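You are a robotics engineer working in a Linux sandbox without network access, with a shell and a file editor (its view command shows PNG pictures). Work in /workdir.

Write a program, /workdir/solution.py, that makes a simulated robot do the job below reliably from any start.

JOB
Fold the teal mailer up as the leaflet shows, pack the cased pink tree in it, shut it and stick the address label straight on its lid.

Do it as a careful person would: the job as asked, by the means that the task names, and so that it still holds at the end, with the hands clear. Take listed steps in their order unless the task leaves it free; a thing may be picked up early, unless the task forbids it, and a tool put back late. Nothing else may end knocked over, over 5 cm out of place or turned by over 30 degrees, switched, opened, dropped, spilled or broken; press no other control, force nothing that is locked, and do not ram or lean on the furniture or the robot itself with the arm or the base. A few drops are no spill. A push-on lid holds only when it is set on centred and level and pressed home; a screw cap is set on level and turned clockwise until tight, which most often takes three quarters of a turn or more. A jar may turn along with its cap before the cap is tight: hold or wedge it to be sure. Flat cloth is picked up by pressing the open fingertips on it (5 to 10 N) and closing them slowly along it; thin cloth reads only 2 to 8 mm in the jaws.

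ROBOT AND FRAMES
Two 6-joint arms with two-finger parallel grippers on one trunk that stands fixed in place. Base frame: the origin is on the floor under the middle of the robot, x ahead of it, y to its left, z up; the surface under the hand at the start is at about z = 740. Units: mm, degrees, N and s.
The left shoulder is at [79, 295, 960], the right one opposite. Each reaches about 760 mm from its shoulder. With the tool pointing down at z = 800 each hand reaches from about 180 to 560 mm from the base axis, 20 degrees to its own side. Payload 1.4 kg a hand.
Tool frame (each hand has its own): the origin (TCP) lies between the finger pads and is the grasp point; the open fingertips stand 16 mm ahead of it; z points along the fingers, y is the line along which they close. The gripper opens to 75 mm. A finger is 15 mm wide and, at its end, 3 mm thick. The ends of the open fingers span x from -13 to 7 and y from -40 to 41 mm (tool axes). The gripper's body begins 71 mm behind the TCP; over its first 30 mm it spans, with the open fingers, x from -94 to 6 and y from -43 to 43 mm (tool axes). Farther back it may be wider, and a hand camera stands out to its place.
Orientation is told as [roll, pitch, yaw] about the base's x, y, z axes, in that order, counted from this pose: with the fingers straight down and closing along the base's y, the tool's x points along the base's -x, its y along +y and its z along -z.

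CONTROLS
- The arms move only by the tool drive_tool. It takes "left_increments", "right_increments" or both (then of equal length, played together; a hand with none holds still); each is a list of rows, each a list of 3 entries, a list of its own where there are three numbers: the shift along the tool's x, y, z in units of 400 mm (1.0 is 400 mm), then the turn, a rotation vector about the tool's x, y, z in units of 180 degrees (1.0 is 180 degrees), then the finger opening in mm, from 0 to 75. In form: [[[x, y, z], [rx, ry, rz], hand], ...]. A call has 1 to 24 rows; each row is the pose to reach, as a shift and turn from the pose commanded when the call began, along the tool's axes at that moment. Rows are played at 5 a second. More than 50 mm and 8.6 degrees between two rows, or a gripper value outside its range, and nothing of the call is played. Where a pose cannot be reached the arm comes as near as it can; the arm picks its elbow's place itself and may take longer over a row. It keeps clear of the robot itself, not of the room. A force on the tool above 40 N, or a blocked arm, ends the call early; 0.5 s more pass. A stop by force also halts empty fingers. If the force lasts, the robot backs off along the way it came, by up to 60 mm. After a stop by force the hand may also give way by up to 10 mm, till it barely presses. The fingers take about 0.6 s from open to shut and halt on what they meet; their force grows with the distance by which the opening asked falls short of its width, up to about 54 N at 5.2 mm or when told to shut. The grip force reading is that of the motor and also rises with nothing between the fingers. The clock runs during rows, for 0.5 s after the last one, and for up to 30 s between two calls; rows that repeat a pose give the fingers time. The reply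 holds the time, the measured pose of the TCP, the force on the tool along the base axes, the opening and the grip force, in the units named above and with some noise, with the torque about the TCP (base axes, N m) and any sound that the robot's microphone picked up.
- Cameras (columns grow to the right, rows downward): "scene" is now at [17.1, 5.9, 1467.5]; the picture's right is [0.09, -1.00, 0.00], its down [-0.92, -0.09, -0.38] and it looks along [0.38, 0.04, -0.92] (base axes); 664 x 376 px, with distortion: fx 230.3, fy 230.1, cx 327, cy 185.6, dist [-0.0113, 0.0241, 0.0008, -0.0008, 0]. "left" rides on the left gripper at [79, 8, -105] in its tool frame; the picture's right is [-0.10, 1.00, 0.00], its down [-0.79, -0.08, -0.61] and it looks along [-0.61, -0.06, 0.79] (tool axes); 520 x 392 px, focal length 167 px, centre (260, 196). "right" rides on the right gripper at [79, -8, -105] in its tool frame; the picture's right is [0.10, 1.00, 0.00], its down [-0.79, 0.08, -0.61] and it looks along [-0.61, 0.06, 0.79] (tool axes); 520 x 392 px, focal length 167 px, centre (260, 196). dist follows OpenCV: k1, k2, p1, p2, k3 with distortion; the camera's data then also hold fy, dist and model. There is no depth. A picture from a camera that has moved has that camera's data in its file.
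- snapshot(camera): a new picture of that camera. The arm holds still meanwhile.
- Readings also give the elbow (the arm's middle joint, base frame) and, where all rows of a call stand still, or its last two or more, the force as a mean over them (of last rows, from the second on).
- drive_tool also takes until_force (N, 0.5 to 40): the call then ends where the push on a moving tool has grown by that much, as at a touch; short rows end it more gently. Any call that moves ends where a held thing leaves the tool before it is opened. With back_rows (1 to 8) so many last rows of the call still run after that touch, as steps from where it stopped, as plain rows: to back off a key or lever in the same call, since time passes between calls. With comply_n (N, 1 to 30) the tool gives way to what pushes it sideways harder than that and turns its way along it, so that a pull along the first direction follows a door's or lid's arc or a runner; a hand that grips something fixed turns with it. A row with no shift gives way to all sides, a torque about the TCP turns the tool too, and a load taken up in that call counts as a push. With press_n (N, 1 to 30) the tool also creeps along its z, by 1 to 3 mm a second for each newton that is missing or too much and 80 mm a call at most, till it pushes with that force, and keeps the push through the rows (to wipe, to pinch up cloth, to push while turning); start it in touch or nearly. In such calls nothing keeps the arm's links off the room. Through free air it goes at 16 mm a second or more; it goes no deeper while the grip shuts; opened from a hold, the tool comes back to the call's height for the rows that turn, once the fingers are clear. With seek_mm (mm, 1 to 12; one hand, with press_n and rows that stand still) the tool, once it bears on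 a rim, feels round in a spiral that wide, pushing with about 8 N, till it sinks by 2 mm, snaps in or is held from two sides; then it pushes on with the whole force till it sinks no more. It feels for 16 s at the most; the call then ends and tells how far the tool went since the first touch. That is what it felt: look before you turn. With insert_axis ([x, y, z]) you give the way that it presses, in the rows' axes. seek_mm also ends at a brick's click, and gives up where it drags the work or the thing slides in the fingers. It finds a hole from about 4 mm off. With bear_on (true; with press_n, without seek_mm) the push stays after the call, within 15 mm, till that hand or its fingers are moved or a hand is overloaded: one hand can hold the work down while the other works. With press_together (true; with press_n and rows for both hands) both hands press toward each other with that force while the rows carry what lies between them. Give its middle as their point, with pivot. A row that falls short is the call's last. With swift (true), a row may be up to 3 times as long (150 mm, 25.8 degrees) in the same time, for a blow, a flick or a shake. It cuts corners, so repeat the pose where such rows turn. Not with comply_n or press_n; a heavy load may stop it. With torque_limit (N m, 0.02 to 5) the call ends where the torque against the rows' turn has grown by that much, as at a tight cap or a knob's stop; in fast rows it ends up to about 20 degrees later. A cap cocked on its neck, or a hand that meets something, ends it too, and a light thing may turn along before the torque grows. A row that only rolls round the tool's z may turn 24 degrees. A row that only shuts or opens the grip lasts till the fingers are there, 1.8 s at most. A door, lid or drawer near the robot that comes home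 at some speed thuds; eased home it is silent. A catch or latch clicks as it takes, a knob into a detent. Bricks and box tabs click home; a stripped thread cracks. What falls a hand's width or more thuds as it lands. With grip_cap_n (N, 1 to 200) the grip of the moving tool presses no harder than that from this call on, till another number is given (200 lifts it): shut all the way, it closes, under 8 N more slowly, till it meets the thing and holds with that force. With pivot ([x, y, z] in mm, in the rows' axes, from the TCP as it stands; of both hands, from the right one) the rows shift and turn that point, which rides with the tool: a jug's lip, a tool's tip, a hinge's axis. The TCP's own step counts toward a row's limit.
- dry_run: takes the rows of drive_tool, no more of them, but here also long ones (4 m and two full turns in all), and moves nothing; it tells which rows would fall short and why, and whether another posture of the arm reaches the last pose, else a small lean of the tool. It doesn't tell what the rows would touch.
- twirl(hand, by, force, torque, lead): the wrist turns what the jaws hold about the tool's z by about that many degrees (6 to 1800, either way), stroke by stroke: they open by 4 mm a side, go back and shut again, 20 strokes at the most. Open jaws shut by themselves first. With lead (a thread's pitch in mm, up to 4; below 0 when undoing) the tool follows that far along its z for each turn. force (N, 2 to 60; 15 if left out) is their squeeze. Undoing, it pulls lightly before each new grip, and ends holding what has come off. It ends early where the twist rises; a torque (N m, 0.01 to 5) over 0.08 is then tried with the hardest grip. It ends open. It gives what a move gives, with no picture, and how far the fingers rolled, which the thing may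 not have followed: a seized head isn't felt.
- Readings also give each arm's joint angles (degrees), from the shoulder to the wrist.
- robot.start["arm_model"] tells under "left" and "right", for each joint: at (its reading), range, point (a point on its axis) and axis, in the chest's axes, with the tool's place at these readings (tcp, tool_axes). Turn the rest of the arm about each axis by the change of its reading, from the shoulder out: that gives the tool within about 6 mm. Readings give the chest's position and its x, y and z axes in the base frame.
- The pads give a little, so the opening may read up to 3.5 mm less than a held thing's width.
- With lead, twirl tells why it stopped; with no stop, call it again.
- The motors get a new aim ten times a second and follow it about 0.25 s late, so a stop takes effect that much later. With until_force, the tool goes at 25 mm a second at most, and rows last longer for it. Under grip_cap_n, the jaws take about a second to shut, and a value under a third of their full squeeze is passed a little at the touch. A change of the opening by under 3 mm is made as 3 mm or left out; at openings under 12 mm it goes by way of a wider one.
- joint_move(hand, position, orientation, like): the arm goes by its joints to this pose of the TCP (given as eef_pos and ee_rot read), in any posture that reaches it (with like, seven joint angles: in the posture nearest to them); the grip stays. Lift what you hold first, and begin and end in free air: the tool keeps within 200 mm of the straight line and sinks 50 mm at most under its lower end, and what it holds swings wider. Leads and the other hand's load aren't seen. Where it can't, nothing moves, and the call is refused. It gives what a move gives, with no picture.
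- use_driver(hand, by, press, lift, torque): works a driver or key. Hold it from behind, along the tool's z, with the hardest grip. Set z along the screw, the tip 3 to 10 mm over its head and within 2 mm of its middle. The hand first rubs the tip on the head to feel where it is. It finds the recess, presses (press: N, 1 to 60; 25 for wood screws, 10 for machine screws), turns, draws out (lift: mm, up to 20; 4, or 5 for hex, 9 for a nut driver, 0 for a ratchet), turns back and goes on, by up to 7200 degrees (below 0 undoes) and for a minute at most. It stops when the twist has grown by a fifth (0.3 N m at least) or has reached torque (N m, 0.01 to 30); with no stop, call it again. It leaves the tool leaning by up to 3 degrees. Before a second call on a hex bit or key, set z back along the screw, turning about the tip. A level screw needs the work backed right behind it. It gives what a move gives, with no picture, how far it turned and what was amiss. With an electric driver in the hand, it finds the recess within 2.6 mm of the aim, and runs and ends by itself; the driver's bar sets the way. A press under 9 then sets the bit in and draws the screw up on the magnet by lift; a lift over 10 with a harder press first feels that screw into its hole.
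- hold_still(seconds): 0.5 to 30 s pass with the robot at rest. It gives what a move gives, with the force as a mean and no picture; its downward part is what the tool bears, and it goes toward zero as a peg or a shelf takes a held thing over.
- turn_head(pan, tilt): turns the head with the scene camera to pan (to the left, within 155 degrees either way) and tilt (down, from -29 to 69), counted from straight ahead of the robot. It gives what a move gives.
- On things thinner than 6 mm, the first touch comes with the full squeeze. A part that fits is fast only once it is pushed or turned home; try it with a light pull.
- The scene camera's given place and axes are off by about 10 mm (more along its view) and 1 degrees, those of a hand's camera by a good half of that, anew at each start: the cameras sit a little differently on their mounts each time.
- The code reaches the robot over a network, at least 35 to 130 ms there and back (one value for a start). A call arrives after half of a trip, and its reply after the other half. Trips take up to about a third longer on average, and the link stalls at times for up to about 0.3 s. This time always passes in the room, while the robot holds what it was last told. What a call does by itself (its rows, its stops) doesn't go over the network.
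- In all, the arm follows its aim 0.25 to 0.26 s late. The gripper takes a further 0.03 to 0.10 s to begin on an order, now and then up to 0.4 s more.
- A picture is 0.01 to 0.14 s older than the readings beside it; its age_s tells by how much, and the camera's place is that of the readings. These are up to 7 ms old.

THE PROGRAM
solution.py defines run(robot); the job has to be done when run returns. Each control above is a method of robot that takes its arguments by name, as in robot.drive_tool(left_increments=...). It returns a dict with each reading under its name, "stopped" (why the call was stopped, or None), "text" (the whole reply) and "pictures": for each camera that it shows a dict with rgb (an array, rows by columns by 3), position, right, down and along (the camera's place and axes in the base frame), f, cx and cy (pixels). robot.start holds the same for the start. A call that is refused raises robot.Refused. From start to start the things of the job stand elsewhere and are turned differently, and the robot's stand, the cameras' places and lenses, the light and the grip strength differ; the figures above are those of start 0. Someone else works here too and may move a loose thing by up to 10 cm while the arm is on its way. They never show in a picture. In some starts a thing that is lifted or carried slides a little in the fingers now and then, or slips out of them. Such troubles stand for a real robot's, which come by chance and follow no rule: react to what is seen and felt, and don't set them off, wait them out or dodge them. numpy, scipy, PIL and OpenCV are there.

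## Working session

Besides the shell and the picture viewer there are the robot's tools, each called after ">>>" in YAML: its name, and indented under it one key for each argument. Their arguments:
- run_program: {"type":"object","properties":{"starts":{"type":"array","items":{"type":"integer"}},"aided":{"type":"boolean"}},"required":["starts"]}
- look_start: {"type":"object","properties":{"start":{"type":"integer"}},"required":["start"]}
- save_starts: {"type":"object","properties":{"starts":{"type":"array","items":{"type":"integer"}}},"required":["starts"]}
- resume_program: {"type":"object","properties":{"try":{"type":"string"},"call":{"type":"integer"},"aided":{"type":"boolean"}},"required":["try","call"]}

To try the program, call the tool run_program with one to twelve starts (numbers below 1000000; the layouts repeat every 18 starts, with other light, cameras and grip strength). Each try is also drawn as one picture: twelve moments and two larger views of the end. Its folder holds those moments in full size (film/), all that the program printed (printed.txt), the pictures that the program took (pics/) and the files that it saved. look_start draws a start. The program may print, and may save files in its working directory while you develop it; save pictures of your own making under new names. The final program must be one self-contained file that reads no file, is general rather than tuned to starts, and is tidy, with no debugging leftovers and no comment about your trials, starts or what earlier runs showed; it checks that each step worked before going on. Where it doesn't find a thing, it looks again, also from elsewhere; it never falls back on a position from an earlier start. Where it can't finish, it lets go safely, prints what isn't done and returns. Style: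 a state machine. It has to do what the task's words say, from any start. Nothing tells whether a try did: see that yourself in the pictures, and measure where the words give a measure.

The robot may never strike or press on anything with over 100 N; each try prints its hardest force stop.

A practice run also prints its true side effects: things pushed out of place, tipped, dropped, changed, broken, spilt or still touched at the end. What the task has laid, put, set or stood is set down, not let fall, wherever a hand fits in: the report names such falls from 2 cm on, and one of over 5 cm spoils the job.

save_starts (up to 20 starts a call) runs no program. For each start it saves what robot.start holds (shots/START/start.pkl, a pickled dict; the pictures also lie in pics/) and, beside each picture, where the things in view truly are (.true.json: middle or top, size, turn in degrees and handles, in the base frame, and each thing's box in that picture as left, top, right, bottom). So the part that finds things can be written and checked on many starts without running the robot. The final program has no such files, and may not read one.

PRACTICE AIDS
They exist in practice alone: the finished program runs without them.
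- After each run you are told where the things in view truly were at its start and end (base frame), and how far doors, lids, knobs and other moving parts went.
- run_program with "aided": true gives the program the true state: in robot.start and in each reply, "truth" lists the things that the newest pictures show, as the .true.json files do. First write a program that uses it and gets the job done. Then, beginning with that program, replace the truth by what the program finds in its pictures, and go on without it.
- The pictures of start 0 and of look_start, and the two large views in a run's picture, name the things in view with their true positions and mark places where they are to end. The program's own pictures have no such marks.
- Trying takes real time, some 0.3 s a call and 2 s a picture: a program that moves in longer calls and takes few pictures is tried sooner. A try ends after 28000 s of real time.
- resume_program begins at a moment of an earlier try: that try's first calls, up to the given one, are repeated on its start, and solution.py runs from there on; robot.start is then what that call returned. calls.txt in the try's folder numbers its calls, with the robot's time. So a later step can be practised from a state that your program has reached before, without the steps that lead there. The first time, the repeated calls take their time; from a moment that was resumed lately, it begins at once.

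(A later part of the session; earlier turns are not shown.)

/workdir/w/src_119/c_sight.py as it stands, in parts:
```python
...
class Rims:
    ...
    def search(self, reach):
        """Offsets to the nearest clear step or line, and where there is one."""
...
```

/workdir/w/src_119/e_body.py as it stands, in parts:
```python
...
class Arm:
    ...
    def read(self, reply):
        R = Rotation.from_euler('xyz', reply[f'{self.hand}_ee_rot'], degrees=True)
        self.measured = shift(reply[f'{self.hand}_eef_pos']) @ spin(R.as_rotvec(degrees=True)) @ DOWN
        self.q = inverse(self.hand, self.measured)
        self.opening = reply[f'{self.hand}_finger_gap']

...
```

View /tmp/m.png

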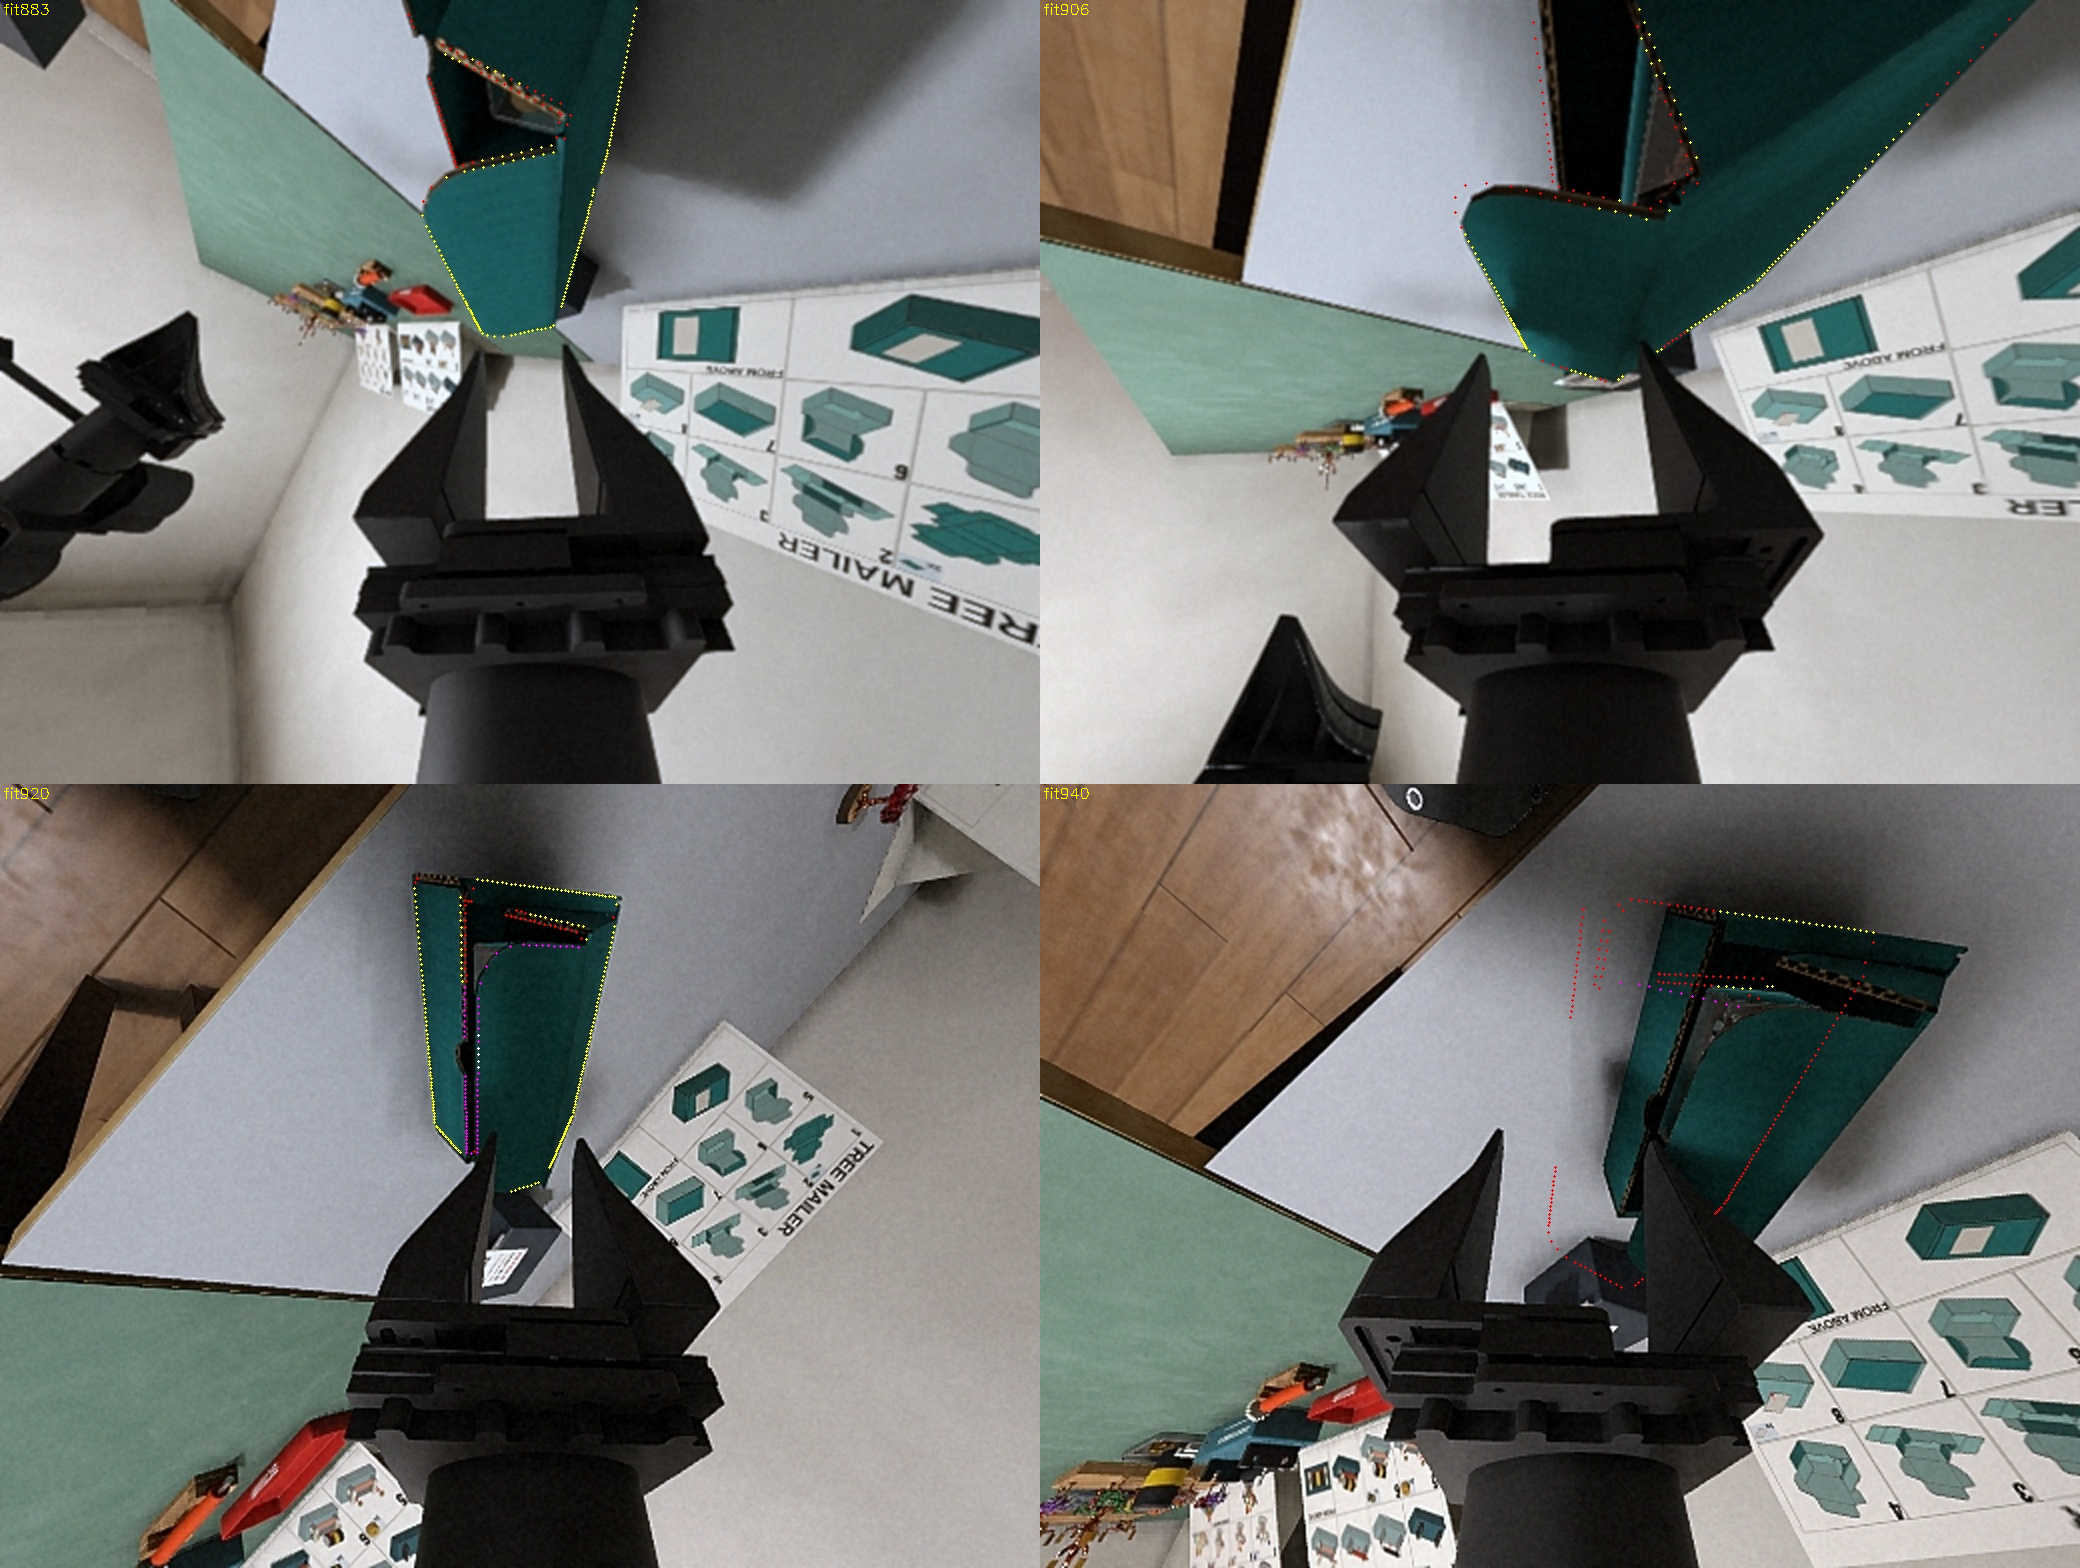

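```bash
cd /workdir; for d in $(ls -d runs/*_start* ); do if grep -q "close_lid" $d/log.txt 2>/dev/null; then echo "== $d $(grep -E 'shut the lid: ' $d/printed.txt | head -3 | cut -c1-110 | tr '\n' '|')"; fi; done; for d in runs/119_start199 runs/119_start201 runs/115_start115 runs/115_start120 runs/115_start51; do echo "== $d"; grep -B1 "shut the lid:" $d/printed.txt | grep use | head -1;  n=$(grep -n "close_lid" $d/log.txt | head -1 | cut -d: -f1); sed -n "$((n-3)),$((n+24))p" $d/log.txt | grep -E "close_lid|LOOK" | grep -v settle | cut -c1-125; done
```

```text
== runs/103_start7 1238-1271 [26] shut the lid: True | back ?/91 lid ?/90 tuck ?/89 Louter 90/90 Linner 100/100 | box 378 9 28 es|
== runs/105_start12 924-953 [26] shut the lid: True | back ?/91 lid ?/91 tuck ?/89 Router 90/89 Rinner 98/100 | box 357 -13 22 est|
== runs/106_start1 883-910 [24] shut the lid: True | lid ?/91 tuck ?/89 Louter 90/90 Linner 99/100 Rfear 90/90 Rtop 80/80 | box 3|
== runs/106_start14 919-947 [24] shut the lid: True | back ?/90 lid ?/91 tuck ?/89 Ltop 79/80 Router 90/90 Rinner 99/100 | box 350|
== runs/106_start6 885-914 [24] shut the lid: True | front 89/89 back ?/90 lid 95/91 tuck 84/89 | box 386 -113 28 est 384 -114 27|
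== runs/107_start25 1043-1071 [24] shut the lid: True | back ?/91 lid ?/91 tuck 82/89 | box 418 30 -41 est 425 41 -39 62s 465M|
== runs/107_start27 1168-1198 [24] shut the lid: True | back ?/90 lid ?/91 tuck 85/89 Rinner 99/100 | box 399 -96 31 est 404 -101 |
== runs/111_start39 899-928 [24] shut the lid: True | back ?/90 lid ?/91 tuck ?/89 | box 398 64 30 est 403 58 30 54s 474M|
== runs/112_start22 1036-1062 [24] shut the lid: True | back ?/90 lid ?/91 tuck ?/89 | box 368 11 30 est 372 4 28 52s 457M|
== runs/112_start23 917-954 [24] shut the lid: True | back ?/90 lid ?/91 tuck 86/89 | box 413 -75 51 est 410 -75 50 73s 467M|
== runs/112_start26 1587-1616 [24] shut the lid: True | front 88/89 lid 97/91 tuck 81/89 | box 381 -101 19 est 388 -103 19 56s 474|
== runs/112_start28 875-909 [24] shut the lid: True | back ?/90 lid ?/91 tuck ?/89 Louter 90/90 Linner 98/100 | box 396 24 40 est |
== runs/112_start54 873-903 [24] shut the lid: True | front 89/89 back ?/90 lid ?/91 tuck ?/89 | box 375 -49 28 est 381 -41 30 58s|
== runs/112_start70 1024-1053 [24] shut the lid: True | back ?/90 lid ?/91 tuck ?/89 Rinner 99/100 | box 375 -52 29 est 383 -42 30|
== runs/112_start97 1058-1058 [24] shut the lid: TROUBLE |  | box 270 -113 21 est 275 -105 22 3s 469M|shut the lid: no hand can move the mailer|1128-1128 [24] shut the lid: TROUBLE |  | box 270 -112 20 est 275 -104 22 3s 469M|
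== runs/113_start45 1175-1204 [24] shut the lid: True | front 90/90 back ?/90 lid ?/90 tuck ?/89 Router 90/90 Rinner 98/100 | box |
== runs/113_start47 867-897 [24] shut the lid: True | back ?/89 lid ?/91 tuck ?/89 Ltop 80/80 | box 371 -47 9 est 372 -39 11 63s 4|
== runs/113_start48 1033-1062 [24] shut the lid: True | back ?/91 lid ?/91 tuck ?/89 | box 360 19 21 est 366 14 19 64s 459M|
== runs/113_start49 924-953 [24] shut the lid: True | back ?/91 lid ?/91 tuck ?/89 Router 90/90 Rinner 100/100 | box 386 -20 29 es|
== runs/115_start115 902-930 [24] shut the lid: True | back ?/91 lid ?/91 tuck ?/89 Rfear 90/90 | box 375 -10 28 est 381 -3 30 67s |
== runs/115_start120 1051-1080 [24] shut the lid: True | back ?/90 lid ?/91 tuck ?/89 Router 90/88 Rtop 80/80 Rinner 99/100 | box 3|
== runs/115_start51 1159-1191 [24] shut the lid: True | front 89/89 back ?/90 lid ?/91 tuck 83/89 Router 90/90 Rinner 100/100 | bo|
== runs/118_start131 1259-1288 [24] shut the lid: True | lid ?/91 tuck 85/89 | box 405 -60 50 est 403 -59 50 64s 472M|
== runs/118_start158 974-1003 [24] shut the lid: True | back ?/90 lid ?/91 tuck ?/89 Louter 90/89 Linner 99/100 Lwing 89/89 | box 3|
== runs/119_start199 995-1024 [24] shut the lid: True | back ?/90 lid ?/91 tuck ?/89 | est 402 -62 30 65s 456M|
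== runs/119_start201 971-1003 [24] shut the lid: True | lid ?/90 tuck ?/89 | est 403 56 30 68s 470M|
== runs/119_start206 880-911 [24] shut the lid: False | lid ?/59 tuck ?/52 | est 405 -100 50 87s 473M|917-947 [24] shut the lid: False | back ?/92 lid ?/50 tuck ?/67 Lwing ?/106 | est 439 -66 49 94s 479M|953-985 [24] shut the lid: False | Lwing ?/114 | est 468 -36 49 90s 479M|
== runs/119_start199
  use ll 15 [[-90, -40, -25], [-90, -40, 2]] at [401. -61.  30.] 0s
998 LOOK left 0.71 154 0.8s front ?/89 back ?/86 tuck ?/63 Lfear ?/90 Lbear ?/90 Louter ?/90 Ltop ?/80 Linner ?/100 Lwing ?/8
1005 l [70.4 -3.9 192.0] err [-1.1 3.5 0.6] rot [1 1 0] F [-6 6 -7] gap 35>35.5 0N strive<close_lid
1006 l [65.9 -4.0 178.9] err [-3.9 3.4 -4.3] rot [2 1 -0] F [-10 12 -8] gap 35>35.5 0N strive<close_lid
1007 l [64.8 -4.4 175.7] err [-3.5 3.0 -1.1] rot [1 1 -0] F [-11 13 -9] gap 31>30.8 1N strive<close_lid
1008 l [34.6 -5.0 171.1] err [-4.4 2.4 -3.5] rot [1 2 -0] F [-6 9 -6] gap 31>30.8 1N strive<close_lid
1009 l [8.7 -5.1 161.5] err [-2.5 2.3 -3.6] rot [1 1 -0] F [-3 6 -4] gap 31>30.8 0N strive<close_lid
1010 l [-14.7 -4.9 145.2] err [-1.4 2.5 -3.9] rot [1 1 -0] F [-1 2 -2] gap 31>30.8 2N strive<close_lid
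1011 l [-33.5 -5.5 124.6] err [-0.4 1.9 -2.9] rot [1 1 -0] F [-0 3 -4] gap 31>30.8 2N strive<close_lid
1012 l [-47.4 -6.2 98.3] err [-0.3 1.1 -3.5] rot [1 0 -0] F [0 2 -2] gap 31>30.8 2N strive<close_lid
1013 l [-52.6 -5.9 97.0] err [-2.1 1.5 -3.8] rot [1 -0 -1] F [-0 -0 -0] gap 44>44.5 0N close_lid<fold
1014 l [-56.3 -3.9 101.2] err [0.7 3.4 -4.4] rot [1 -0 0] F [-0 -0 -1] gap 62>62.8 0N close_lid<fold
1015 l [-60.5 -0.3 74.6] err [1.9 7.1 -9.2] rot [2 -1 -0] F [-1 2 -3] gap 64>62.8 1N close_lid<fold
1016 l [-61.5 -0.8 74.4] err [0.9 6.5 -9.4] rot [2 -1 -0] F [-0 4 -9] gap 64>62.8 0N close_lid<fold
1018 l [-59.9 -3.1 75.3] err [2.6 4.3 -8.4] rot [1 -1 1] F [-0 2 1] gap 64>62.8 0N close_lid<fold
1019 l [-58.4 -8.6 128.1] err [1.2 -1.2 -0.6] rot [0 -0 0] F [-0 4 1] gap 64>62.8 0N close_lid<fold
1020 LOOK left 0.76 101 1.3s front ?/89 back ?/88 lid ?/88 tuck ?/97 Lfear ?/90 Lbear ?/90 Louter ?/90 Ltop ?/80 Linner ?/100
1024 LOOK scene left right 0.76 590 1.0s front ?/89 back ?/90 lid ?/91 tuck ?/89 Lfear ?/90 Lbear ?/90 Louter ?/90 Ltop ?/80 
== runs/119_start201
974 LOOK left 0.74 160 0.5s front ?/89 back ?/86 tuck ?/62 Lfear ?/89 Lbear ?/89 Louter ?/89 Ltop ?/80 Linner ?/100 Lwing ?/8
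981 l [69.7 -2.9 189.1] err [-2.9 4.5 -2.8] rot [1 1 0] F [2 -2 -2] gap 35>34.6 0N strive<close_lid
982 l [65.5 -2.7 181.5] err [-5.2 4.6 -1.8] rot [1 2 0] F [2 -2 -3] gap 35>34.6 1N strive<close_lid
983 l [63.8 -2.9 174.7] err [-5.3 4.4 -2.1] rot [1 2 0] F [1 -2 -3] gap 31>31.4 2N strive<close_lid
984 l [35.7 -3.6 171.1] err [-4.1 3.7 -3.6] rot [1 1 0] F [0 -1 -2] gap 31>31.0 1N strive<close_lid
985 l [9.0 -4.1 160.4] err [-2.9 3.3 -4.9] rot [1 1 0] F [-1 0 -2] gap 31>31.0 2N strive<close_lid
986 l [-13.7 -4.3 145.9] err [-0.8 3.1 -3.5] rot [0 1 0] F [-0 -0 -1] gap 31>31.0 1N strive<close_lid
987 l [-33.7 -4.9 123.1] err [-0.8 2.5 -4.7] rot [1 0 0] F [-0 1 -2] gap 31>31.4 3N strive<close_lid
988 l [-47.9 -5.2 99.4] err [-1.1 2.2 -2.5] rot [1 0 -0] F [0 -1 -3] gap 31>31.0 2N strive<close_lid
989 l [-51.3 -5.4 99.3] err [-0.9 2.0 -1.8] rot [1 -0 -0] F [1 -0 -0] gap 44>44.5 1N close_lid<fold
990 l [-55.8 -4.7 103.4] err [0.9 2.6 -2.5] rot [1 -1 0] F [1 -1 -3] gap 62>62.1 1N close_lid<fold
991 l [-61.9 -1.4 76.8] err [0.4 6.0 -7.2] rot [2 -0 0] F [0 -0 -3] gap 64>65.0 1N close_lid<fold
992 l [-62.0 0.2 74.4] err [0.3 7.6 -9.6] rot [2 -1 -0] F [0 -1 -7] gap 64>65.0 0N close_lid<fold
994 l [-62.4 -4.0 77.1] err [-0.1 3.4 -6.9] rot [1 -0 0] F [-1 2 2] gap 64>65.0 0N close_lid<fold
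995 l [-59.4 -6.4 128.0] err [-0.1 0.9 -0.9] rot [0 0 0] F [1 -1 2] gap 64>65.0 0N close_lid<fold
996 LOOK left 0.05 7 1.5s front ?/89 back ?/90 lid ?/90 tuck ?/89 Lfear ?/89 Lbear ?/89 Louter ?/89 Ltop ?/80 Linner ?/100 Lw
1000 LOOK scene left right 0.85 719 4.4s front ?/89 back ?/86 lid ?/98 tuck ?/89 Lfear ?/89 Lbear ?/89 Louter ?/89 Ltop ?/80 
1003 LOOK scene left right 0.85 652 0.5s front ?/89 back ?/90 lid ?/90 tuck ?/89 Lfear ?/89 Lbear ?/89 Louter ?/89 Ltop ?/80 
== runs/115_start115
  use ll 4 [[-90, -28, -26], [-90, -28, 1]] at [380.  -1.  30.] 0s
905 LOOK left 0.77 164 0.1s front 90/89 back 84/85 tuck 67/67 Lfear ?/90 Lbear ?/90 Louter 90/90 Ltop 80/80 Linner 99/100 Lwi
910 l [69.9 -7.5 188.5] err [-3.0 3.8 -1.8] rot [1 1 0] F [3 -5 0] gap 36>36.6 0N strive<close_lid
911 l [67.4 -7.6 181.0] err [-3.9 3.7 -1.6] rot [1 1 0] F [-0 -0 -3] gap 35>36.6 1N strive<close_lid
912 l [65.7 -7.8 178.6] err [-4.1 3.5 1.7] rot [1 1 0] F [-1 1 -5] gap 31>28.5 2N strive<close_lid
913 l [64.5 -7.5 176.7] err [-5.3 3.8 -0.2] rot [1 1 0] F [5 -6 -2] gap 31>31.4 1N strive<close_lid
914 l [38.7 -7.0 170.9] err [-2.0 4.3 -3.9] rot [1 1 0] F [1 -4 -1] gap 31>31.8 1N strive<close_lid
915 l [12.3 -7.3 162.7] err [-0.7 4.0 -3.0] rot [1 0 0] F [-1 0 -3] gap 31>29.2 2N strive<close_lid
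916 l [-11.9 -7.5 148.2] err [-0.4 3.8 -1.8] rot [1 0 0] F [-0 1 -3] gap 31>29.2 2N strive<close_lid
917 l [-30.9 -8.3 128.1] err [0.6 3.0 -0.7] rot [1 -0 0] F [1 4 -4] gap 31>29.2 2N strive<close_lid
918 l [-44.5 -9.4 103.0] err [1.2 1.9 -0.3] rot [0 -0 0] F [0 1 -3] gap 31>29.2 4N strive<close_lid
919 l [-49.3 -9.9 101.7] err [-0.1 1.4 -0.9] rot [0 -1 -0] F [0 -0 -1] gap 44>44.4 0N close_lid<fold
920 l [-54.9 -10.4 106.2] err [0.5 0.9 -1.2] rot [0 -1 -0] F [0 -1 -2] gap 62>62.2 0N close_lid<fold
921 l [-60.2 -8.1 78.4] err [1.0 3.2 -7.2] rot [1 -0 -0] F [-0 2 -2] gap 64>62.2 0N close_lid<fold
922 l [-60.2 -5.1 75.4] err [1.1 6.2 -10.2] rot [2 -0 -0] F [-1 3 -8] gap 64>62.2 0N close_lid<fold
924 l [-61.0 -8.1 78.6] err [0.3 3.2 -7.0] rot [1 -0 0] F [-1 4 1] gap 64>62.2 0N close_lid<fold
925 l [-57.5 -12.1 129.9] err [0.2 -0.8 -0.6] rot [0 0 0] F [0 2 1] gap 64>62.2 0N close_lid<fold
926 LOOK left 0.98 90 0.7s front 90/89 back ?/92 lid 95/90 tuck 84/89 Lfear ?/90 Lbear ?/90 Louter 90/90 Ltop 80/80 Linner 99
930 LOOK scene left right 0.76 612 0.5s front ?/89 back ?/91 lid ?/91 tuck ?/89 Lfear ?/90 Lbear ?/90 Louter 90/90 Ltop 80/80
== runs/115_start120
  use ll 5 [[-90, -40, -24], [-90, -40, 2]] at [360. -19.  20.] 0s
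1054 LOOK left 0.78 116 0.1s front 89/89 back 86/86 tuck 65/63 Lfear ?/90 Lbear ?/89 Louter 90/89 Ltop 80/80 Linner 99/100 Lw
1061 l [67.3 -28.6 191.3] err [-0.1 3.8 -0.4] rot [1 1 1] F [-4 1 -5] gap 35>35.3 0N strive<close_lid
1062 l [63.8 -29.2 182.0] err [-2.1 3.2 -1.2] rot [1 1 0] F [-9 7 -8] gap 35>35.6 1N strive<close_lid
1063 l [60.2 -28.7 174.1] err [-4.4 3.7 -2.9] rot [1 2 0] F [-3 2 -5] gap 31>30.6 0N strive<close_lid
1064 l [34.8 -30.0 171.1] err [-1.4 2.3 -2.8] rot [1 1 0] F [-6 5 -5] gap 31>30.6 1N strive<close_lid
1065 l [10.2 -30.2 162.5] err [0.8 2.1 -1.6] rot [0 0 0] F [-2 2 -3] gap 31>30.6 2N strive<close_lid
1066 l [-13.0 -30.8 146.5] err [1.2 1.6 -1.7] rot [1 0 0] F [-2 4 -3] gap 31>31.0 2N strive<close_lid
1067 l [-31.0 -32.1 126.0] err [2.3 0.3 -1.1] rot [1 0 1] F [-2 7 -4] gap 31>31.0 2N strive<close_lid
1068 l [-44.9 -32.3 101.1] err [2.0 0.1 -0.8] rot [0 0 0] F [-1 1 -2] gap 31>31.0 3N strive<close_lid
1069 l [-49.3 -32.1 99.1] err [1.0 0.2 -2.0] rot [1 -0 0] F [-1 5 -1] gap 44>44.6 1N close_lid<fold
1070 l [-53.5 -31.1 103.7] err [3.3 1.2 -2.2] rot [1 -1 1] F [-1 2 -3] gap 62>62.3 1N close_lid<fold
1071 l [-58.1 -28.3 76.7] err [4.2 4.1 -7.3] rot [1 -1 0] F [-3 5 -3] gap 64>65.2 0N close_lid<fold
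1072 l [-57.6 -27.9 76.6] err [4.7 4.4 -7.4] rot [1 -1 0] F [-2 2 -8] gap 64>65.2 0N close_lid<fold
1074 l [-58.9 -29.6 77.0] err [3.4 2.7 -6.9] rot [1 -0 1] F [-2 4 2] gap 64>65.2 0N close_lid<fold
1075 l [-56.3 -33.0 127.9] err [3.0 -0.7 -0.9] rot [0 -0 0] F [-2 3 1] gap 64>65.2 0N close_lid<fold
1076 LOOK left 0.98 43 1.3s front 89/89 back 86/89 lid 96/88 tuck 83/95 Lfear ?/90 Lbear ?/89 Louter ?/89 Ltop 80/80 Linner 9
1080 LOOK scene left right 0.82 681 0.5s front ?/89 back ?/90 lid ?/91 tuck ?/89 Lfear ?/90 Lbear ?/89 Louter ?/89 Ltop ?/80 
== runs/115_start51
1162 LOOK left 0.78 174 0.5s front 89/89 back 84/86 tuck 66/68 Lfear ?/90 Lbear ?/90 Louter 90/90 Ltop 81/80 Linner 98/100 Lw
1169 l [67.9 -0.2 184.3] err [-4.9 7.2 -5.5] rot [2 2 -0] F [0 -3 -2] gap 36>36.5 1N strive<close_lid
1170 l [64.1 -0.8 173.6] err [-7.1 6.6 -8.7] rot [2 2 -0] F [-2 2 -3] gap 35>36.5 0N strive<close_lid
1171 l [65.9 -2.0 170.7] err [-3.8 5.4 -6.0] rot [2 2 0] F [-6 6 -4] gap 31>31.0 1N strive<close_lid
1172 l [33.3 -2.1 166.8] err [-7.2 5.2 -7.9] rot [2 2 -0] F [-2 3 -3] gap 31>31.0 1N strive<close_lid
1173 l [7.4 -2.5 156.8] err [-5.2 4.9 -8.7] rot [2 2 0] F [-2 6 -3] gap 31>31.0 1N strive<close_lid
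1174 l [-14.2 -2.9 142.6] err [-2.2 4.5 -7.1] rot [2 1 0] F [-1 7 -3] gap 31>30.8 1N strive<close_lid
1175 l [-33.6 -2.9 122.1] err [-1.5 4.4 -6.3] rot [2 1 0] F [1 4 -3] gap 31>30.4 2N strive<close_lid
1176 l [-47.1 -3.1 97.7] err [-0.9 4.3 -5.0] rot [1 1 0] F [1 2 -4] gap 31>30.6 3N strive<close_lid
1177 l [-54.0 -3.3 94.0] err [-4.4 4.1 -7.8] rot [2 1 -0] F [1 5 -1] gap 44>44.9 1N close_lid<fold
1178 l [-59.3 -2.0 100.0] err [-3.3 5.3 -6.7] rot [2 0 0] F [0 2 -1] gap 62>62.3 0N close_lid<fold
1179 l [-63.2 -0.7 76.1] err [-1.5 6.6 -8.7] rot [2 0 0] F [-0 6 -4] gap 64>62.3 0N close_lid<fold
1180 l [-63.8 -0.5 75.8] err [-2.1 6.8 -9.1] rot [2 0 -0] F [-0 4 -10] gap 64>62.3 0N close_lid<fold
1182 l [-63.4 -1.1 75.5] err [-1.7 6.2 -9.4] rot [2 -0 0] F [1 2 1] gap 64>62.3 0N close_lid<fold
1183 l [-62.1 -6.9 124.6] err [-3.7 0.4 -5.1] rot [1 1 0] F [1 8 1] gap 64>62.3 0N close_lid<fold
1184 LOOK left 0.29 45 1.3s front 89/89 back ?/90 lid 96/90 tuck 83/89 Lfear 90/90 Lbear ?/90 Louter ?/90 Ltop 81/80 Linner 9
1188 LOOK scene left right 0.78 640 4.3s front 89/89 back ?/88 lid ?/95 tuck 83/89 Lfear ?/90 Lbear ?/90 Louter ?/90 Ltop ?/8
1191 LOOK scene left right 0.76 581 0.5s front 89/89 back ?/90 lid ?/91 tuck 83/89 Lfear ?/90 Lbear ?/90 Louter ?/90 Ltop ?/8
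```

```bash
cd /workdir; cat > dev/t94.py <<'EOF'
import glob,re,numpy as np
for d in sorted(glob.glob('/workdir/runs/*_start*')):
    try: L=open(d+'/log.txt').read().splitlines()
    except: continue
    rows=[]
    for l in L:
        if 'strive<close_lid' in l:
            m=re.search(r'\[(.*?)\] err \[(.*?)\].*F \[(.*?)\]',l); p=np.array(m[1].split(),float); e=np.array(m[2].split(),float)
            rows.append((p,e))
        if 'close_lid<fold' in l and rows: break
    if not rows: continue
    out=[]
    for p,e in rows:
        a=p-e
        if a[0]>50: continue
        ang=np.degrees(np.arctan2(59-a[0],a[2]-58))+1.5
        w=np.array([-np.cos(np.radians(ang)),0,-np.sin(np.radians(ang))]); i=np.array([np.sin(np.radians(ang)),0,-np.cos(np.radians(ang))])
        out.append(f'{ang:3.0f}: w{-e@w:5.1f} i{-e@i:5.1f}')
    print(d[14:].ljust(14),' | '.join(out[-6:]))
EOF
python3 dev/t94.py; sed -n 1,102p src/b_mailer.py | grep -n -i -E "tuck|wing|lid|WALL" | head -20
```

```text
103_start7      12: w -9.8 i -0.8 |  26: w -9.7 i -0.2 |  40: w -7.8 i  0.8 |  54: w -8.0 i  1.1 |  68: w -5.6 i  2.2
105_start12     13: w -5.7 i -2.1 |  27: w -4.2 i -1.2 |  41: w -3.9 i -1.1 |  55: w -2.4 i -1.3 |  69: w -2.7 i -0.9
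106_start1      12: w -7.0 i -1.3 |  26: w -5.6 i -1.3 |  40: w -4.8 i -0.8 |  54: w -6.0 i -1.6 |  68: w -5.9 i -1.2
106_start14     11: w -7.2 i  0.4 |  25: w -5.4 i  0.2 |  40: w -4.5 i  0.6 |  54: w -3.0 i  1.6 |  69: w -2.5 i  1.7
106_start6      12: w -6.6 i  0.2 |  26: w -4.5 i  0.3 |  40: w -3.4 i  0.4 |  54: w -3.0 i  0.9 |  69: w -1.8 i  0.9
107_start25      8: w -6.5 i -4.4 |  23: w -5.0 i -4.0 |  39: w -4.3 i -2.5 |  54: w -5.2 i -3.1 |  70: w -6.1 i -2.1
107_start27     13: w -7.5 i  0.5 |  27: w -6.0 i  2.6 |  41: w -3.2 i  4.1 |  54: w -1.0 i  5.8 |  69: w -0.2 i  5.7
111_start39     11: w -5.0 i -0.6 |  25: w -3.8 i  0.1 |  39: w -3.0 i -0.6 |  54: w -2.1 i  0.5 |  68: w -0.1 i  0.4
112_start22     13: w -4.7 i -0.3 |  27: w -4.3 i -0.1 |  41: w -2.3 i -0.1 |  55: w -2.7 i  0.8 |  69: w -2.0 i  0.6
112_start23     55: w  2.4 i  1.8 |  55: w  1.6 i  1.6 |  55: w  0.5 i  2.8 |  69: w  3.2 i  1.0 |  69: w  1.5 i  2.4 |  69: w  0.5 i  1.9
112_start26     12: w -5.8 i -3.1 |  26: w -6.8 i -4.1 |  40: w -6.9 i -5.0 |  55: w -7.5 i -3.4 |  69: w -6.9 i -3.8
112_start28     54: w  1.9 i  4.8 |  54: w  1.1 i  4.8 |  69: w  1.9 i  5.1 |  69: w  2.8 i  3.3 |  69: w  2.8 i  3.3 |  69: w  2.3 i  3.8
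112_start54     12: w -4.7 i -3.7 |  26: w -4.2 i -3.2 |  40: w -3.3 i -3.0 |  54: w -3.2 i -1.4 |  68: w -3.7 i -2.3
112_start70     11: w -3.8 i -2.6 |  25: w -1.1 i -1.2 |  39: w -0.2 i -1.7 |  54: w -1.6 i -1.3 |  68: w -0.9 i -1.8
112_start97     13: w -7.5 i -2.2 |  26: w -4.7 i -0.5 |  40: w -3.8 i  0.5 |  54: w -1.2 i  1.3 |  68: w -1.0 i  0.9
113_start45     12: w -4.4 i -1.4 |  26: w -1.9 i -0.1 |  41: w -0.2 i  1.4 |  55: w -1.0 i  2.0 |  69: w  0.1 i  1.0
113_start47     12: w -3.5 i  0.2 |  26: w -0.0 i  1.6 |  40: w -0.4 i  1.7 |  54: w  1.0 i  1.1 |  68: w  2.8 i -0.5 |  68: w  1.0 i -0.0
113_start48     11: w -6.8 i -3.0 |  25: w -4.9 i -3.0 |  39: w -6.0 i -3.1 |  54: w -4.8 i -1.2 |  69: w -5.1 i -1.3
113_start49     13: w -9.0 i -0.0 |  26: w -8.4 i  0.7 |  40: w -8.4 i  0.3 |  54: w -6.9 i  1.8 |  68: w -6.1 i  3.3
115_start115    10: w -2.7 i -3.5 |  25: w -1.9 i -2.4 |  39: w -1.4 i -1.1 |  53: w -0.2 i -0.9 |  68: w  0.2 i -1.2
115_start120    13: w -2.0 i -2.4 |  27: w  0.0 i -1.8 |  41: w -0.2 i -2.1 |  55: w  0.4 i -2.5 |  69: w -0.0 i -2.2
115_start51     11: w -8.5 i -6.5 |  25: w -8.4 i -5.7 |  39: w -6.2 i -4.1 |  54: w -6.0 i -2.5 |  68: w -5.0 i -1.0
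118_start131    26: w -0.1 i  1.5 |  40: w  0.5 i  1.7 |  55: w  1.5 i  1.9 |  55: w  1.5 i  1.9 |  55: w  0.3 i  2.4 |  69: w  1.1 i  2.5
118_start158    11: w -8.2 i  0.4 |  25: w -5.4 i  2.0 |  40: w -4.0 i  3.2 |  54: w -3.8 i  2.4 |  69: w -1.5 i  1.7
119_start199    11: w -5.0 i -2.6 |  26: w -3.8 i -2.2 |  40: w -3.6 i -2.1 |  54: w -2.6 i -1.4 |  69: w -3.4 i -1.0
119_start201    11: w -4.7 i -2.8 |  25: w -4.7 i -3.2 |  40: w -2.9 i -2.2 |  54: w -4.3 i -2.1 |  69: w -2.7 i  0.1
119_start206    12: w -5.9 i  2.2 |  26: w -4.0 i  2.6 |  40: w -2.2 i  3.4 |  54: w -0.9 i  4.5 |  68: w  4.1 i  8.3 |  68: w  1.6 i  8.7
5:# The mailer. Its frame lies on the table under the middle of its bottom, x toward the lid.
8:CARD, WALL = 2.6, 60.5   # thickness of the card, height of a finished side
40:        Panel('lid', 'back', (117, 0), (0, -1), both([(117, 76.5), (231.5, 76.5)])),
41:        Panel('tuck', 'lid', (231.5, 0), (0, -1), both([(231.5, 71)] + round_end))]
43:    wing = [(119, 76.5), (121.7, 87.5), (126.3, 95), (131.5, 100.8), (168, 124.9), (207.6, 124.7), (224.6, 76.5)]
51:                ('wing', 'lid', 76.5, wing)):
```

```bash
cd /workdir; cat dev/mk.py; sed -n 1,200p dev/job.py | grep -n -A32 "def ready"; grep -E "pack the tree|make room" runs/11[589]_start*/printed.txt | cut -c1-170; cat src/k_label.py | sed -n 40,103p
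```

```text
"python3 mk.py RUN N INDEX [stop]: the job on the mock robot from a checkpoint"
from job import *
a=sys.argv; os.makedirs('/tmp/mock',exist_ok=True); os.chdir('/tmp/mock')
resume(Mock(),a[1],int(a[2]),int(a[3]) if len(a)>3 else None,a[4] if len(a)>4 else None)
86:def ready(robot,run,n,index=None):
87-    b=load(robot,run,n)
88-    if run<'096': B=b.belief; B.anchor=B.anchor@nudge(B.x[B.BOX]); B.x[B.BOX]=0
89-    if not isinstance(b,Job): b.__class__=Job; b.failures=Counter(); b.doubts=[]
90-    b.failures=Counter(); b.clicked=getattr(b,'clicked',False); b.shunned=[]; b.mishaps=[]; b.redo=set()
91-    if not hasattr(b.belief,'locked'): b.belief.locked=np.arange(len(PANELS))==0
92-    for s in SIDE: b.belief.locked[INDEX[s+' top']]=True
93-    for a in b.arms.values(): a.held=getattr(a,'held',np.zeros((0,4)))
94-    if getattr(b,'room',None) is None:
95-        _,name,v,_,_=pickle.load(open(glob.glob(f'/workdir/runs/{run}/scene1.pkl')[0],'rb')); b.room=Room(v,b.camera(name,v))
96-    if index is not None: b.index=index if isinstance(index,int) else [s.name for s in STATES].index(index)
97-    if mock(b):
98-        b.see=lambda n,c:b.room.tree; b.see_case=lambda h,P:P; b.seek=lambda n:True; b.see_label=lambda:b.room.feeder
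99-        b.packed=lambda:b.room.tree is None or norm((inv(b.belief.box)@b.room.tree)[:2,3])<20
100-        b.label_on_lid=lambda c=iter([None]+9*[STUCK]):[b.park_both(),next(c)][1]
101-        f=Hands.close_side; 
102-        for s in STATES:
103-            if getattr(s,'act',None) is f: s.act=lambda j,p:f(j,p) or setattr(j,'clicked',True) or True
104-    return b
105-def run(robot): go(Job(Logged(robot)))
106-def pick(robot,*cases):
107-    "resume whichever of (run, call, index, stop) this try was begun from"
108-    def off(c):
109-        v=pickle.load(open(f'/workdir/runs/{c[0]}/fit{c[1]:03d}.pkl','rb'))[2]
110-        return min(norm(v[k].given[:3,3]-p['position']) for k,p in robot.start['pictures'].items() if k in v)
111-    c=min(cases,key=off); print('resuming',c,off(c)); return resume(robot,*c)
runs/115_start115/printed.txt:43-63 [2] make room: True |  | box 450 137 -102 est 448 147 -100 34s 377M
runs/115_start115/printed.txt:732-773 [19] pack the tree: True | Rtop 80/80 | box 338 -45 19 est 341 -39 20 104s 456M
runs/115_start120/printed.txt:45-64 [2] make room: True |  | box 362 139 -15 est 368 133 -16 33s 377M
runs/115_start120/printed.txt:839-841 [19] pack the tree: TROUBLE |  | box 438 235 32 est 446 228 31 3s 466M
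runs/115_start120/printed.txt:pack the tree: there is no place where the hands can do it
runs/115_start120/printed.txt:844-846 [19] pack the tree: TROUBLE |  | box 438 235 32 est 447 229 31 15s 466M
runs/115_start120/printed.txt:pack the tree: there is no place where the hands can do it
runs/115_start120/printed.txt:849-851 [19] pack the tree: TROUBLE |  | box 438 235 32 est 447 229 31 3s 466M
runs/115_start120/printed.txt:pack the tree: there is no place where the hands can do it
runs/115_start120/printed.txt:854-864 [19] pack the tree: TROUBLE |  | box 438 235 32 est 447 228 31 18s 466M
runs/115_start120/printed.txt:pack the tree: no hand can move the case
runs/115_start120/printed.txt:867-922 [19] pack the tree: True |  | box 320 -32 31 est 322 -36 30 137s 466M
runs/115_start131/printed.txt:47-66 [2] make room: True |  | box 355 7 -18 est 351 7 -18 40s 377M
runs/115_start131/printed.txt:Not done: close the left side; press the left side home; crease the top of the right side; close the right side; press the right side home; 
runs/115_start51/printed.txt:47-70 [2] make room: True |  | box 241 85 -14 est 238 83 -14 41s 377M
runs/115_start51/printed.txt:976-1022 [19] pack the tree: True | Rtop 79/80 | box 340 -82 20 est 339 -82 20 111s 476M
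runs/118_start131/printed.txt:47-65 [2] make room: True |  | box 355 7 -18 est 351 8 -18 38s 378M
runs/118_start131/printed.txt:1077-1124 [19] pack the tree: True | Router 90/89 Rtop 81/80 | box 346 -64 20 est 343 -61 20 96s 472M
runs/118_start145/printed.txt:43-62 [2] make room: True |  | box 480 21 -50 est 473 24 -50 35s 376M
runs/118_start145/printed.txt:Not done: close the right side; press the right side home; pack the tree; bend the tuck flap; bend the left wing; bend the right wing; line 
runs/118_start150/printed.txt:41-60 [2] make room: True |  | box 447 -77 -4 est 446 -82 -5 31s 377M
runs/118_start150/printed.txt:Not done: close the left side; press the left side home; crease the top of the right side; close the right side; press the right side home; 
runs/118_start158/printed.txt:43-64 [2] make room: True |  | box 479 -22 -173 est 471 -30 -173 37s 378M
runs/118_start158/printed.txt:772-774 [19] pack the tree: TROUBLE |  | box 421 -45 12 est 413 -51 11 4s 470M
runs/118_start158/printed.txt:pack the tree: there is no place where the hands can do it
runs/118_start158/printed.txt:777-844 [19] pack the tree: True | Ltop 80/80 | box 349 50 21 est 344 43 20 117s 470M
runs/119_start199/printed.txt:43-46 [2] make room: TROUBLE |  | est 472 24 -50 10s 387M
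runs/119_start199/printed.txt:make room: a move ended early: stopped in row 7 (left hand): the force on the tool passed its limit at 42 N (the readings are from after the
runs/119_start199/printed.txt:53-72 [2] make room: True |  | est 473 24 -50 33s 387M
runs/119_start199/printed.txt:765-767 [19] pack the tree: TROUBLE |  | est 376 214 19 4s 456M
runs/119_start199/printed.txt:pack the tree: there is no place where the hands can do it
runs/119_start199/printed.txt:770-772 [19] pack the tree: TROUBLE |  | est 375 214 19 14s 456M
runs/119_start199/printed.txt:pack the tree: there is no place where the hands can do it
runs/119_start199/printed.txt:775-777 [19] pack the tree: TROUBLE |  | est 376 214 19 2s 456M
runs/119_start199/printed.txt:pack the tree: there is no place where the hands can do it
runs/119_start199/printed.txt:780-837 [19] pack the tree: TROUBLE |  | est 342 -61 20 104s 456M
runs/119_start199/printed.txt:pack the tree: a move ended early: stopped in row 5 (left hand): the held thing left the tool; the commanded pose is now the measured one
runs/119_start199/printed.txt:841-864 [19] pack the tree: True |  | est 342 -61 20 29s 456M
runs/119_start201/printed.txt:47-67 [2] make room: True |  | est 273 52 -13 36s 378M
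runs/119_start201/printed.txt:736-738 [19] pack the tree: TROUBLE |  | est 358 217 18 8s 470M
runs/119_start201/printed.txt:pack the tree: there is no place where the hands can do it
runs/119_start201/printed.txt:741-743 [19] pack the tree: TROUBLE |  | est 358 217 18 14s 470M
runs/119_start201/printed.txt:pack the tree: there is no place where the hands can do it
runs/119_start201/printed.txt:746-748 [19] pack the tree: TROUBLE |  | est 358 217 18 3s 470M
runs/119_start201/printed.txt:pack the tree: there is no place where the hands can do it
runs/119_start201/printed.txt:751-753 [19] pack the tree: TROUBLE |  | est 358 217 18 14s 470M
runs/119_start201/printed.txt:pack the tree: there is no place where the hands can do it
runs/119_start201/printed.txt:756-840 [19] pack the tree: True | front ?/89 | est 340 61 30 157s 470M
runs/119_start204/printed.txt:41-57 [2] make room: True |  | est 446 -79 -5 29s 377M
runs/119_start204/printed.txt:668-701 [19] pack the tree: TROUBLE |  | est 361 -38 10 78s 471M
runs/119_start204/printed.txt:pack the tree: a move ended early: stopped in row 22 (left hand): the held thing left the tool; the commanded pose is now the measured one
runs/119_start204/printed.txt:705-707 [19] pack the tree: True |  | est 150 -95 72 9s 471M
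runs/119_start206/printed.txt:43-62 [2] make room: True |  | est 405 11 -7 34s 387M
runs/119_start206/printed.txt:703-747 [19] pack the tree: True |  | est 341 -99 30 94s 473M

def dab_path(folds, label):
    """Two fingertips press the label down, bit by bit from its far end."""
    yaw, pitch = choices((0, 180), np.arange(-45, 46, 9))
    return Path([(label @ posed((x, 0, z), yaw, pitch), 28, folds) for x in np.linspace(35, -35, 6) for z in (12, 0)],
                ['lid'], bias=abs(pitch) / 15, press=7)


class Labeller(CaseHandler):
    carrier = None   # the plan by which the label was last taken

    def see_label(self):
        """Look at the feeder from above; gives the pose of the label on it, or None."""
        hand = HAND[np.sign(self.room.feeder[1, 3])]
        back, yaw, pitch = choices((10, 40, 70), range(-90, 91, 15), (-20, 0, 20))
        views = self.room.feeder @ posed(vec(-back, 0, 135), yaw, pitch)
        margin = joint_margin(self.belief.joints(hand, views))
        self.travel(hand, views[(np.minimum(margin, 10) + margin / 50 - back / 10).argmax()], 75)
        view = self.snapshot(hand)
        near = spot(self.room.feeder) + grid(*2 * [np.arange(-40, 41, 8)], np.arange(-20, 21, 10))
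        tints, camera = Tints(view), self.camera(hand, view)
        found = FEEDER.find(tints, camera, near)
        return None if found is None else LABEL_ON_FEEDER.find(tints, camera, spot(found)[None], (4, 4, 4))

    def holds_label(self):
        return self.carrier is not None and 0.1 < self.arms[self.carrier.hand].opening < 1.5

    def take_label(self, plan):
        """The jaws may jolt the arm to a stop as they meet the label, and have it all the same."""
        hand = plan.hand
        self.travel(hand, plan.poses[0], plan.path.gaps[0])
        self.settle(hand)
        self.follow(plan, 1, 2, pace=6, rest=1)
        self.follow(plan, 2, 4, sliding=True, pace=4, rest=1)
        self.carrier = plan
        with suppress(Trouble):
            self.grip(hand, 0, rest=4, grip_cap_n=20)
        self.follow(plan, 4, 5, sliding=True, pace=5)

    def lay_label(self, plan):
        """The other hand, if it can, pins the label down while the fingers are drawn off its glue."""
        hand, other = plan.hand, OTHER[plan.hand]
        self.travel(hand, plan.poses[5])
        self.look(hand)
        self.settle(hand, plan.poses[6])
        self.follow(plan, 7, 11, sliding=True, pace=4, rest=1)
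        path = hold_path(self.belief.folds, apply(STUCK, grid((10, 22), [0], [0])), ['lid'], press=6)
        pin = Plan(self, other, 'left', path, self.belief.box, joined(plan.balls()[10:]))
        try:
            if pin.slack > -2:
                self.hold(pin)
        finally:
            self.follow(plan, 11, 12, sliding=True, rest=2, grip_cap_n=200)
            for i in (12, 13):
                self.follow(plan, i, i + 1, sliding=True, pace=4, rest=1)
        if pin.slack > -2:
            self.leave(pin)

    def dab(self, plan):
        self.approach(plan)
        for up, down in zip(plan.poses[::2], plan.poses[1::2]):
            self.go(plan.hand, [up, down, down], force=np.outer((0, 0, 1), pressing(plan.path.press)), pace=8, rest=2)
            self.go(plan.hand, [down, up], pace=8)
        self.withdraw(plan.hand)
```

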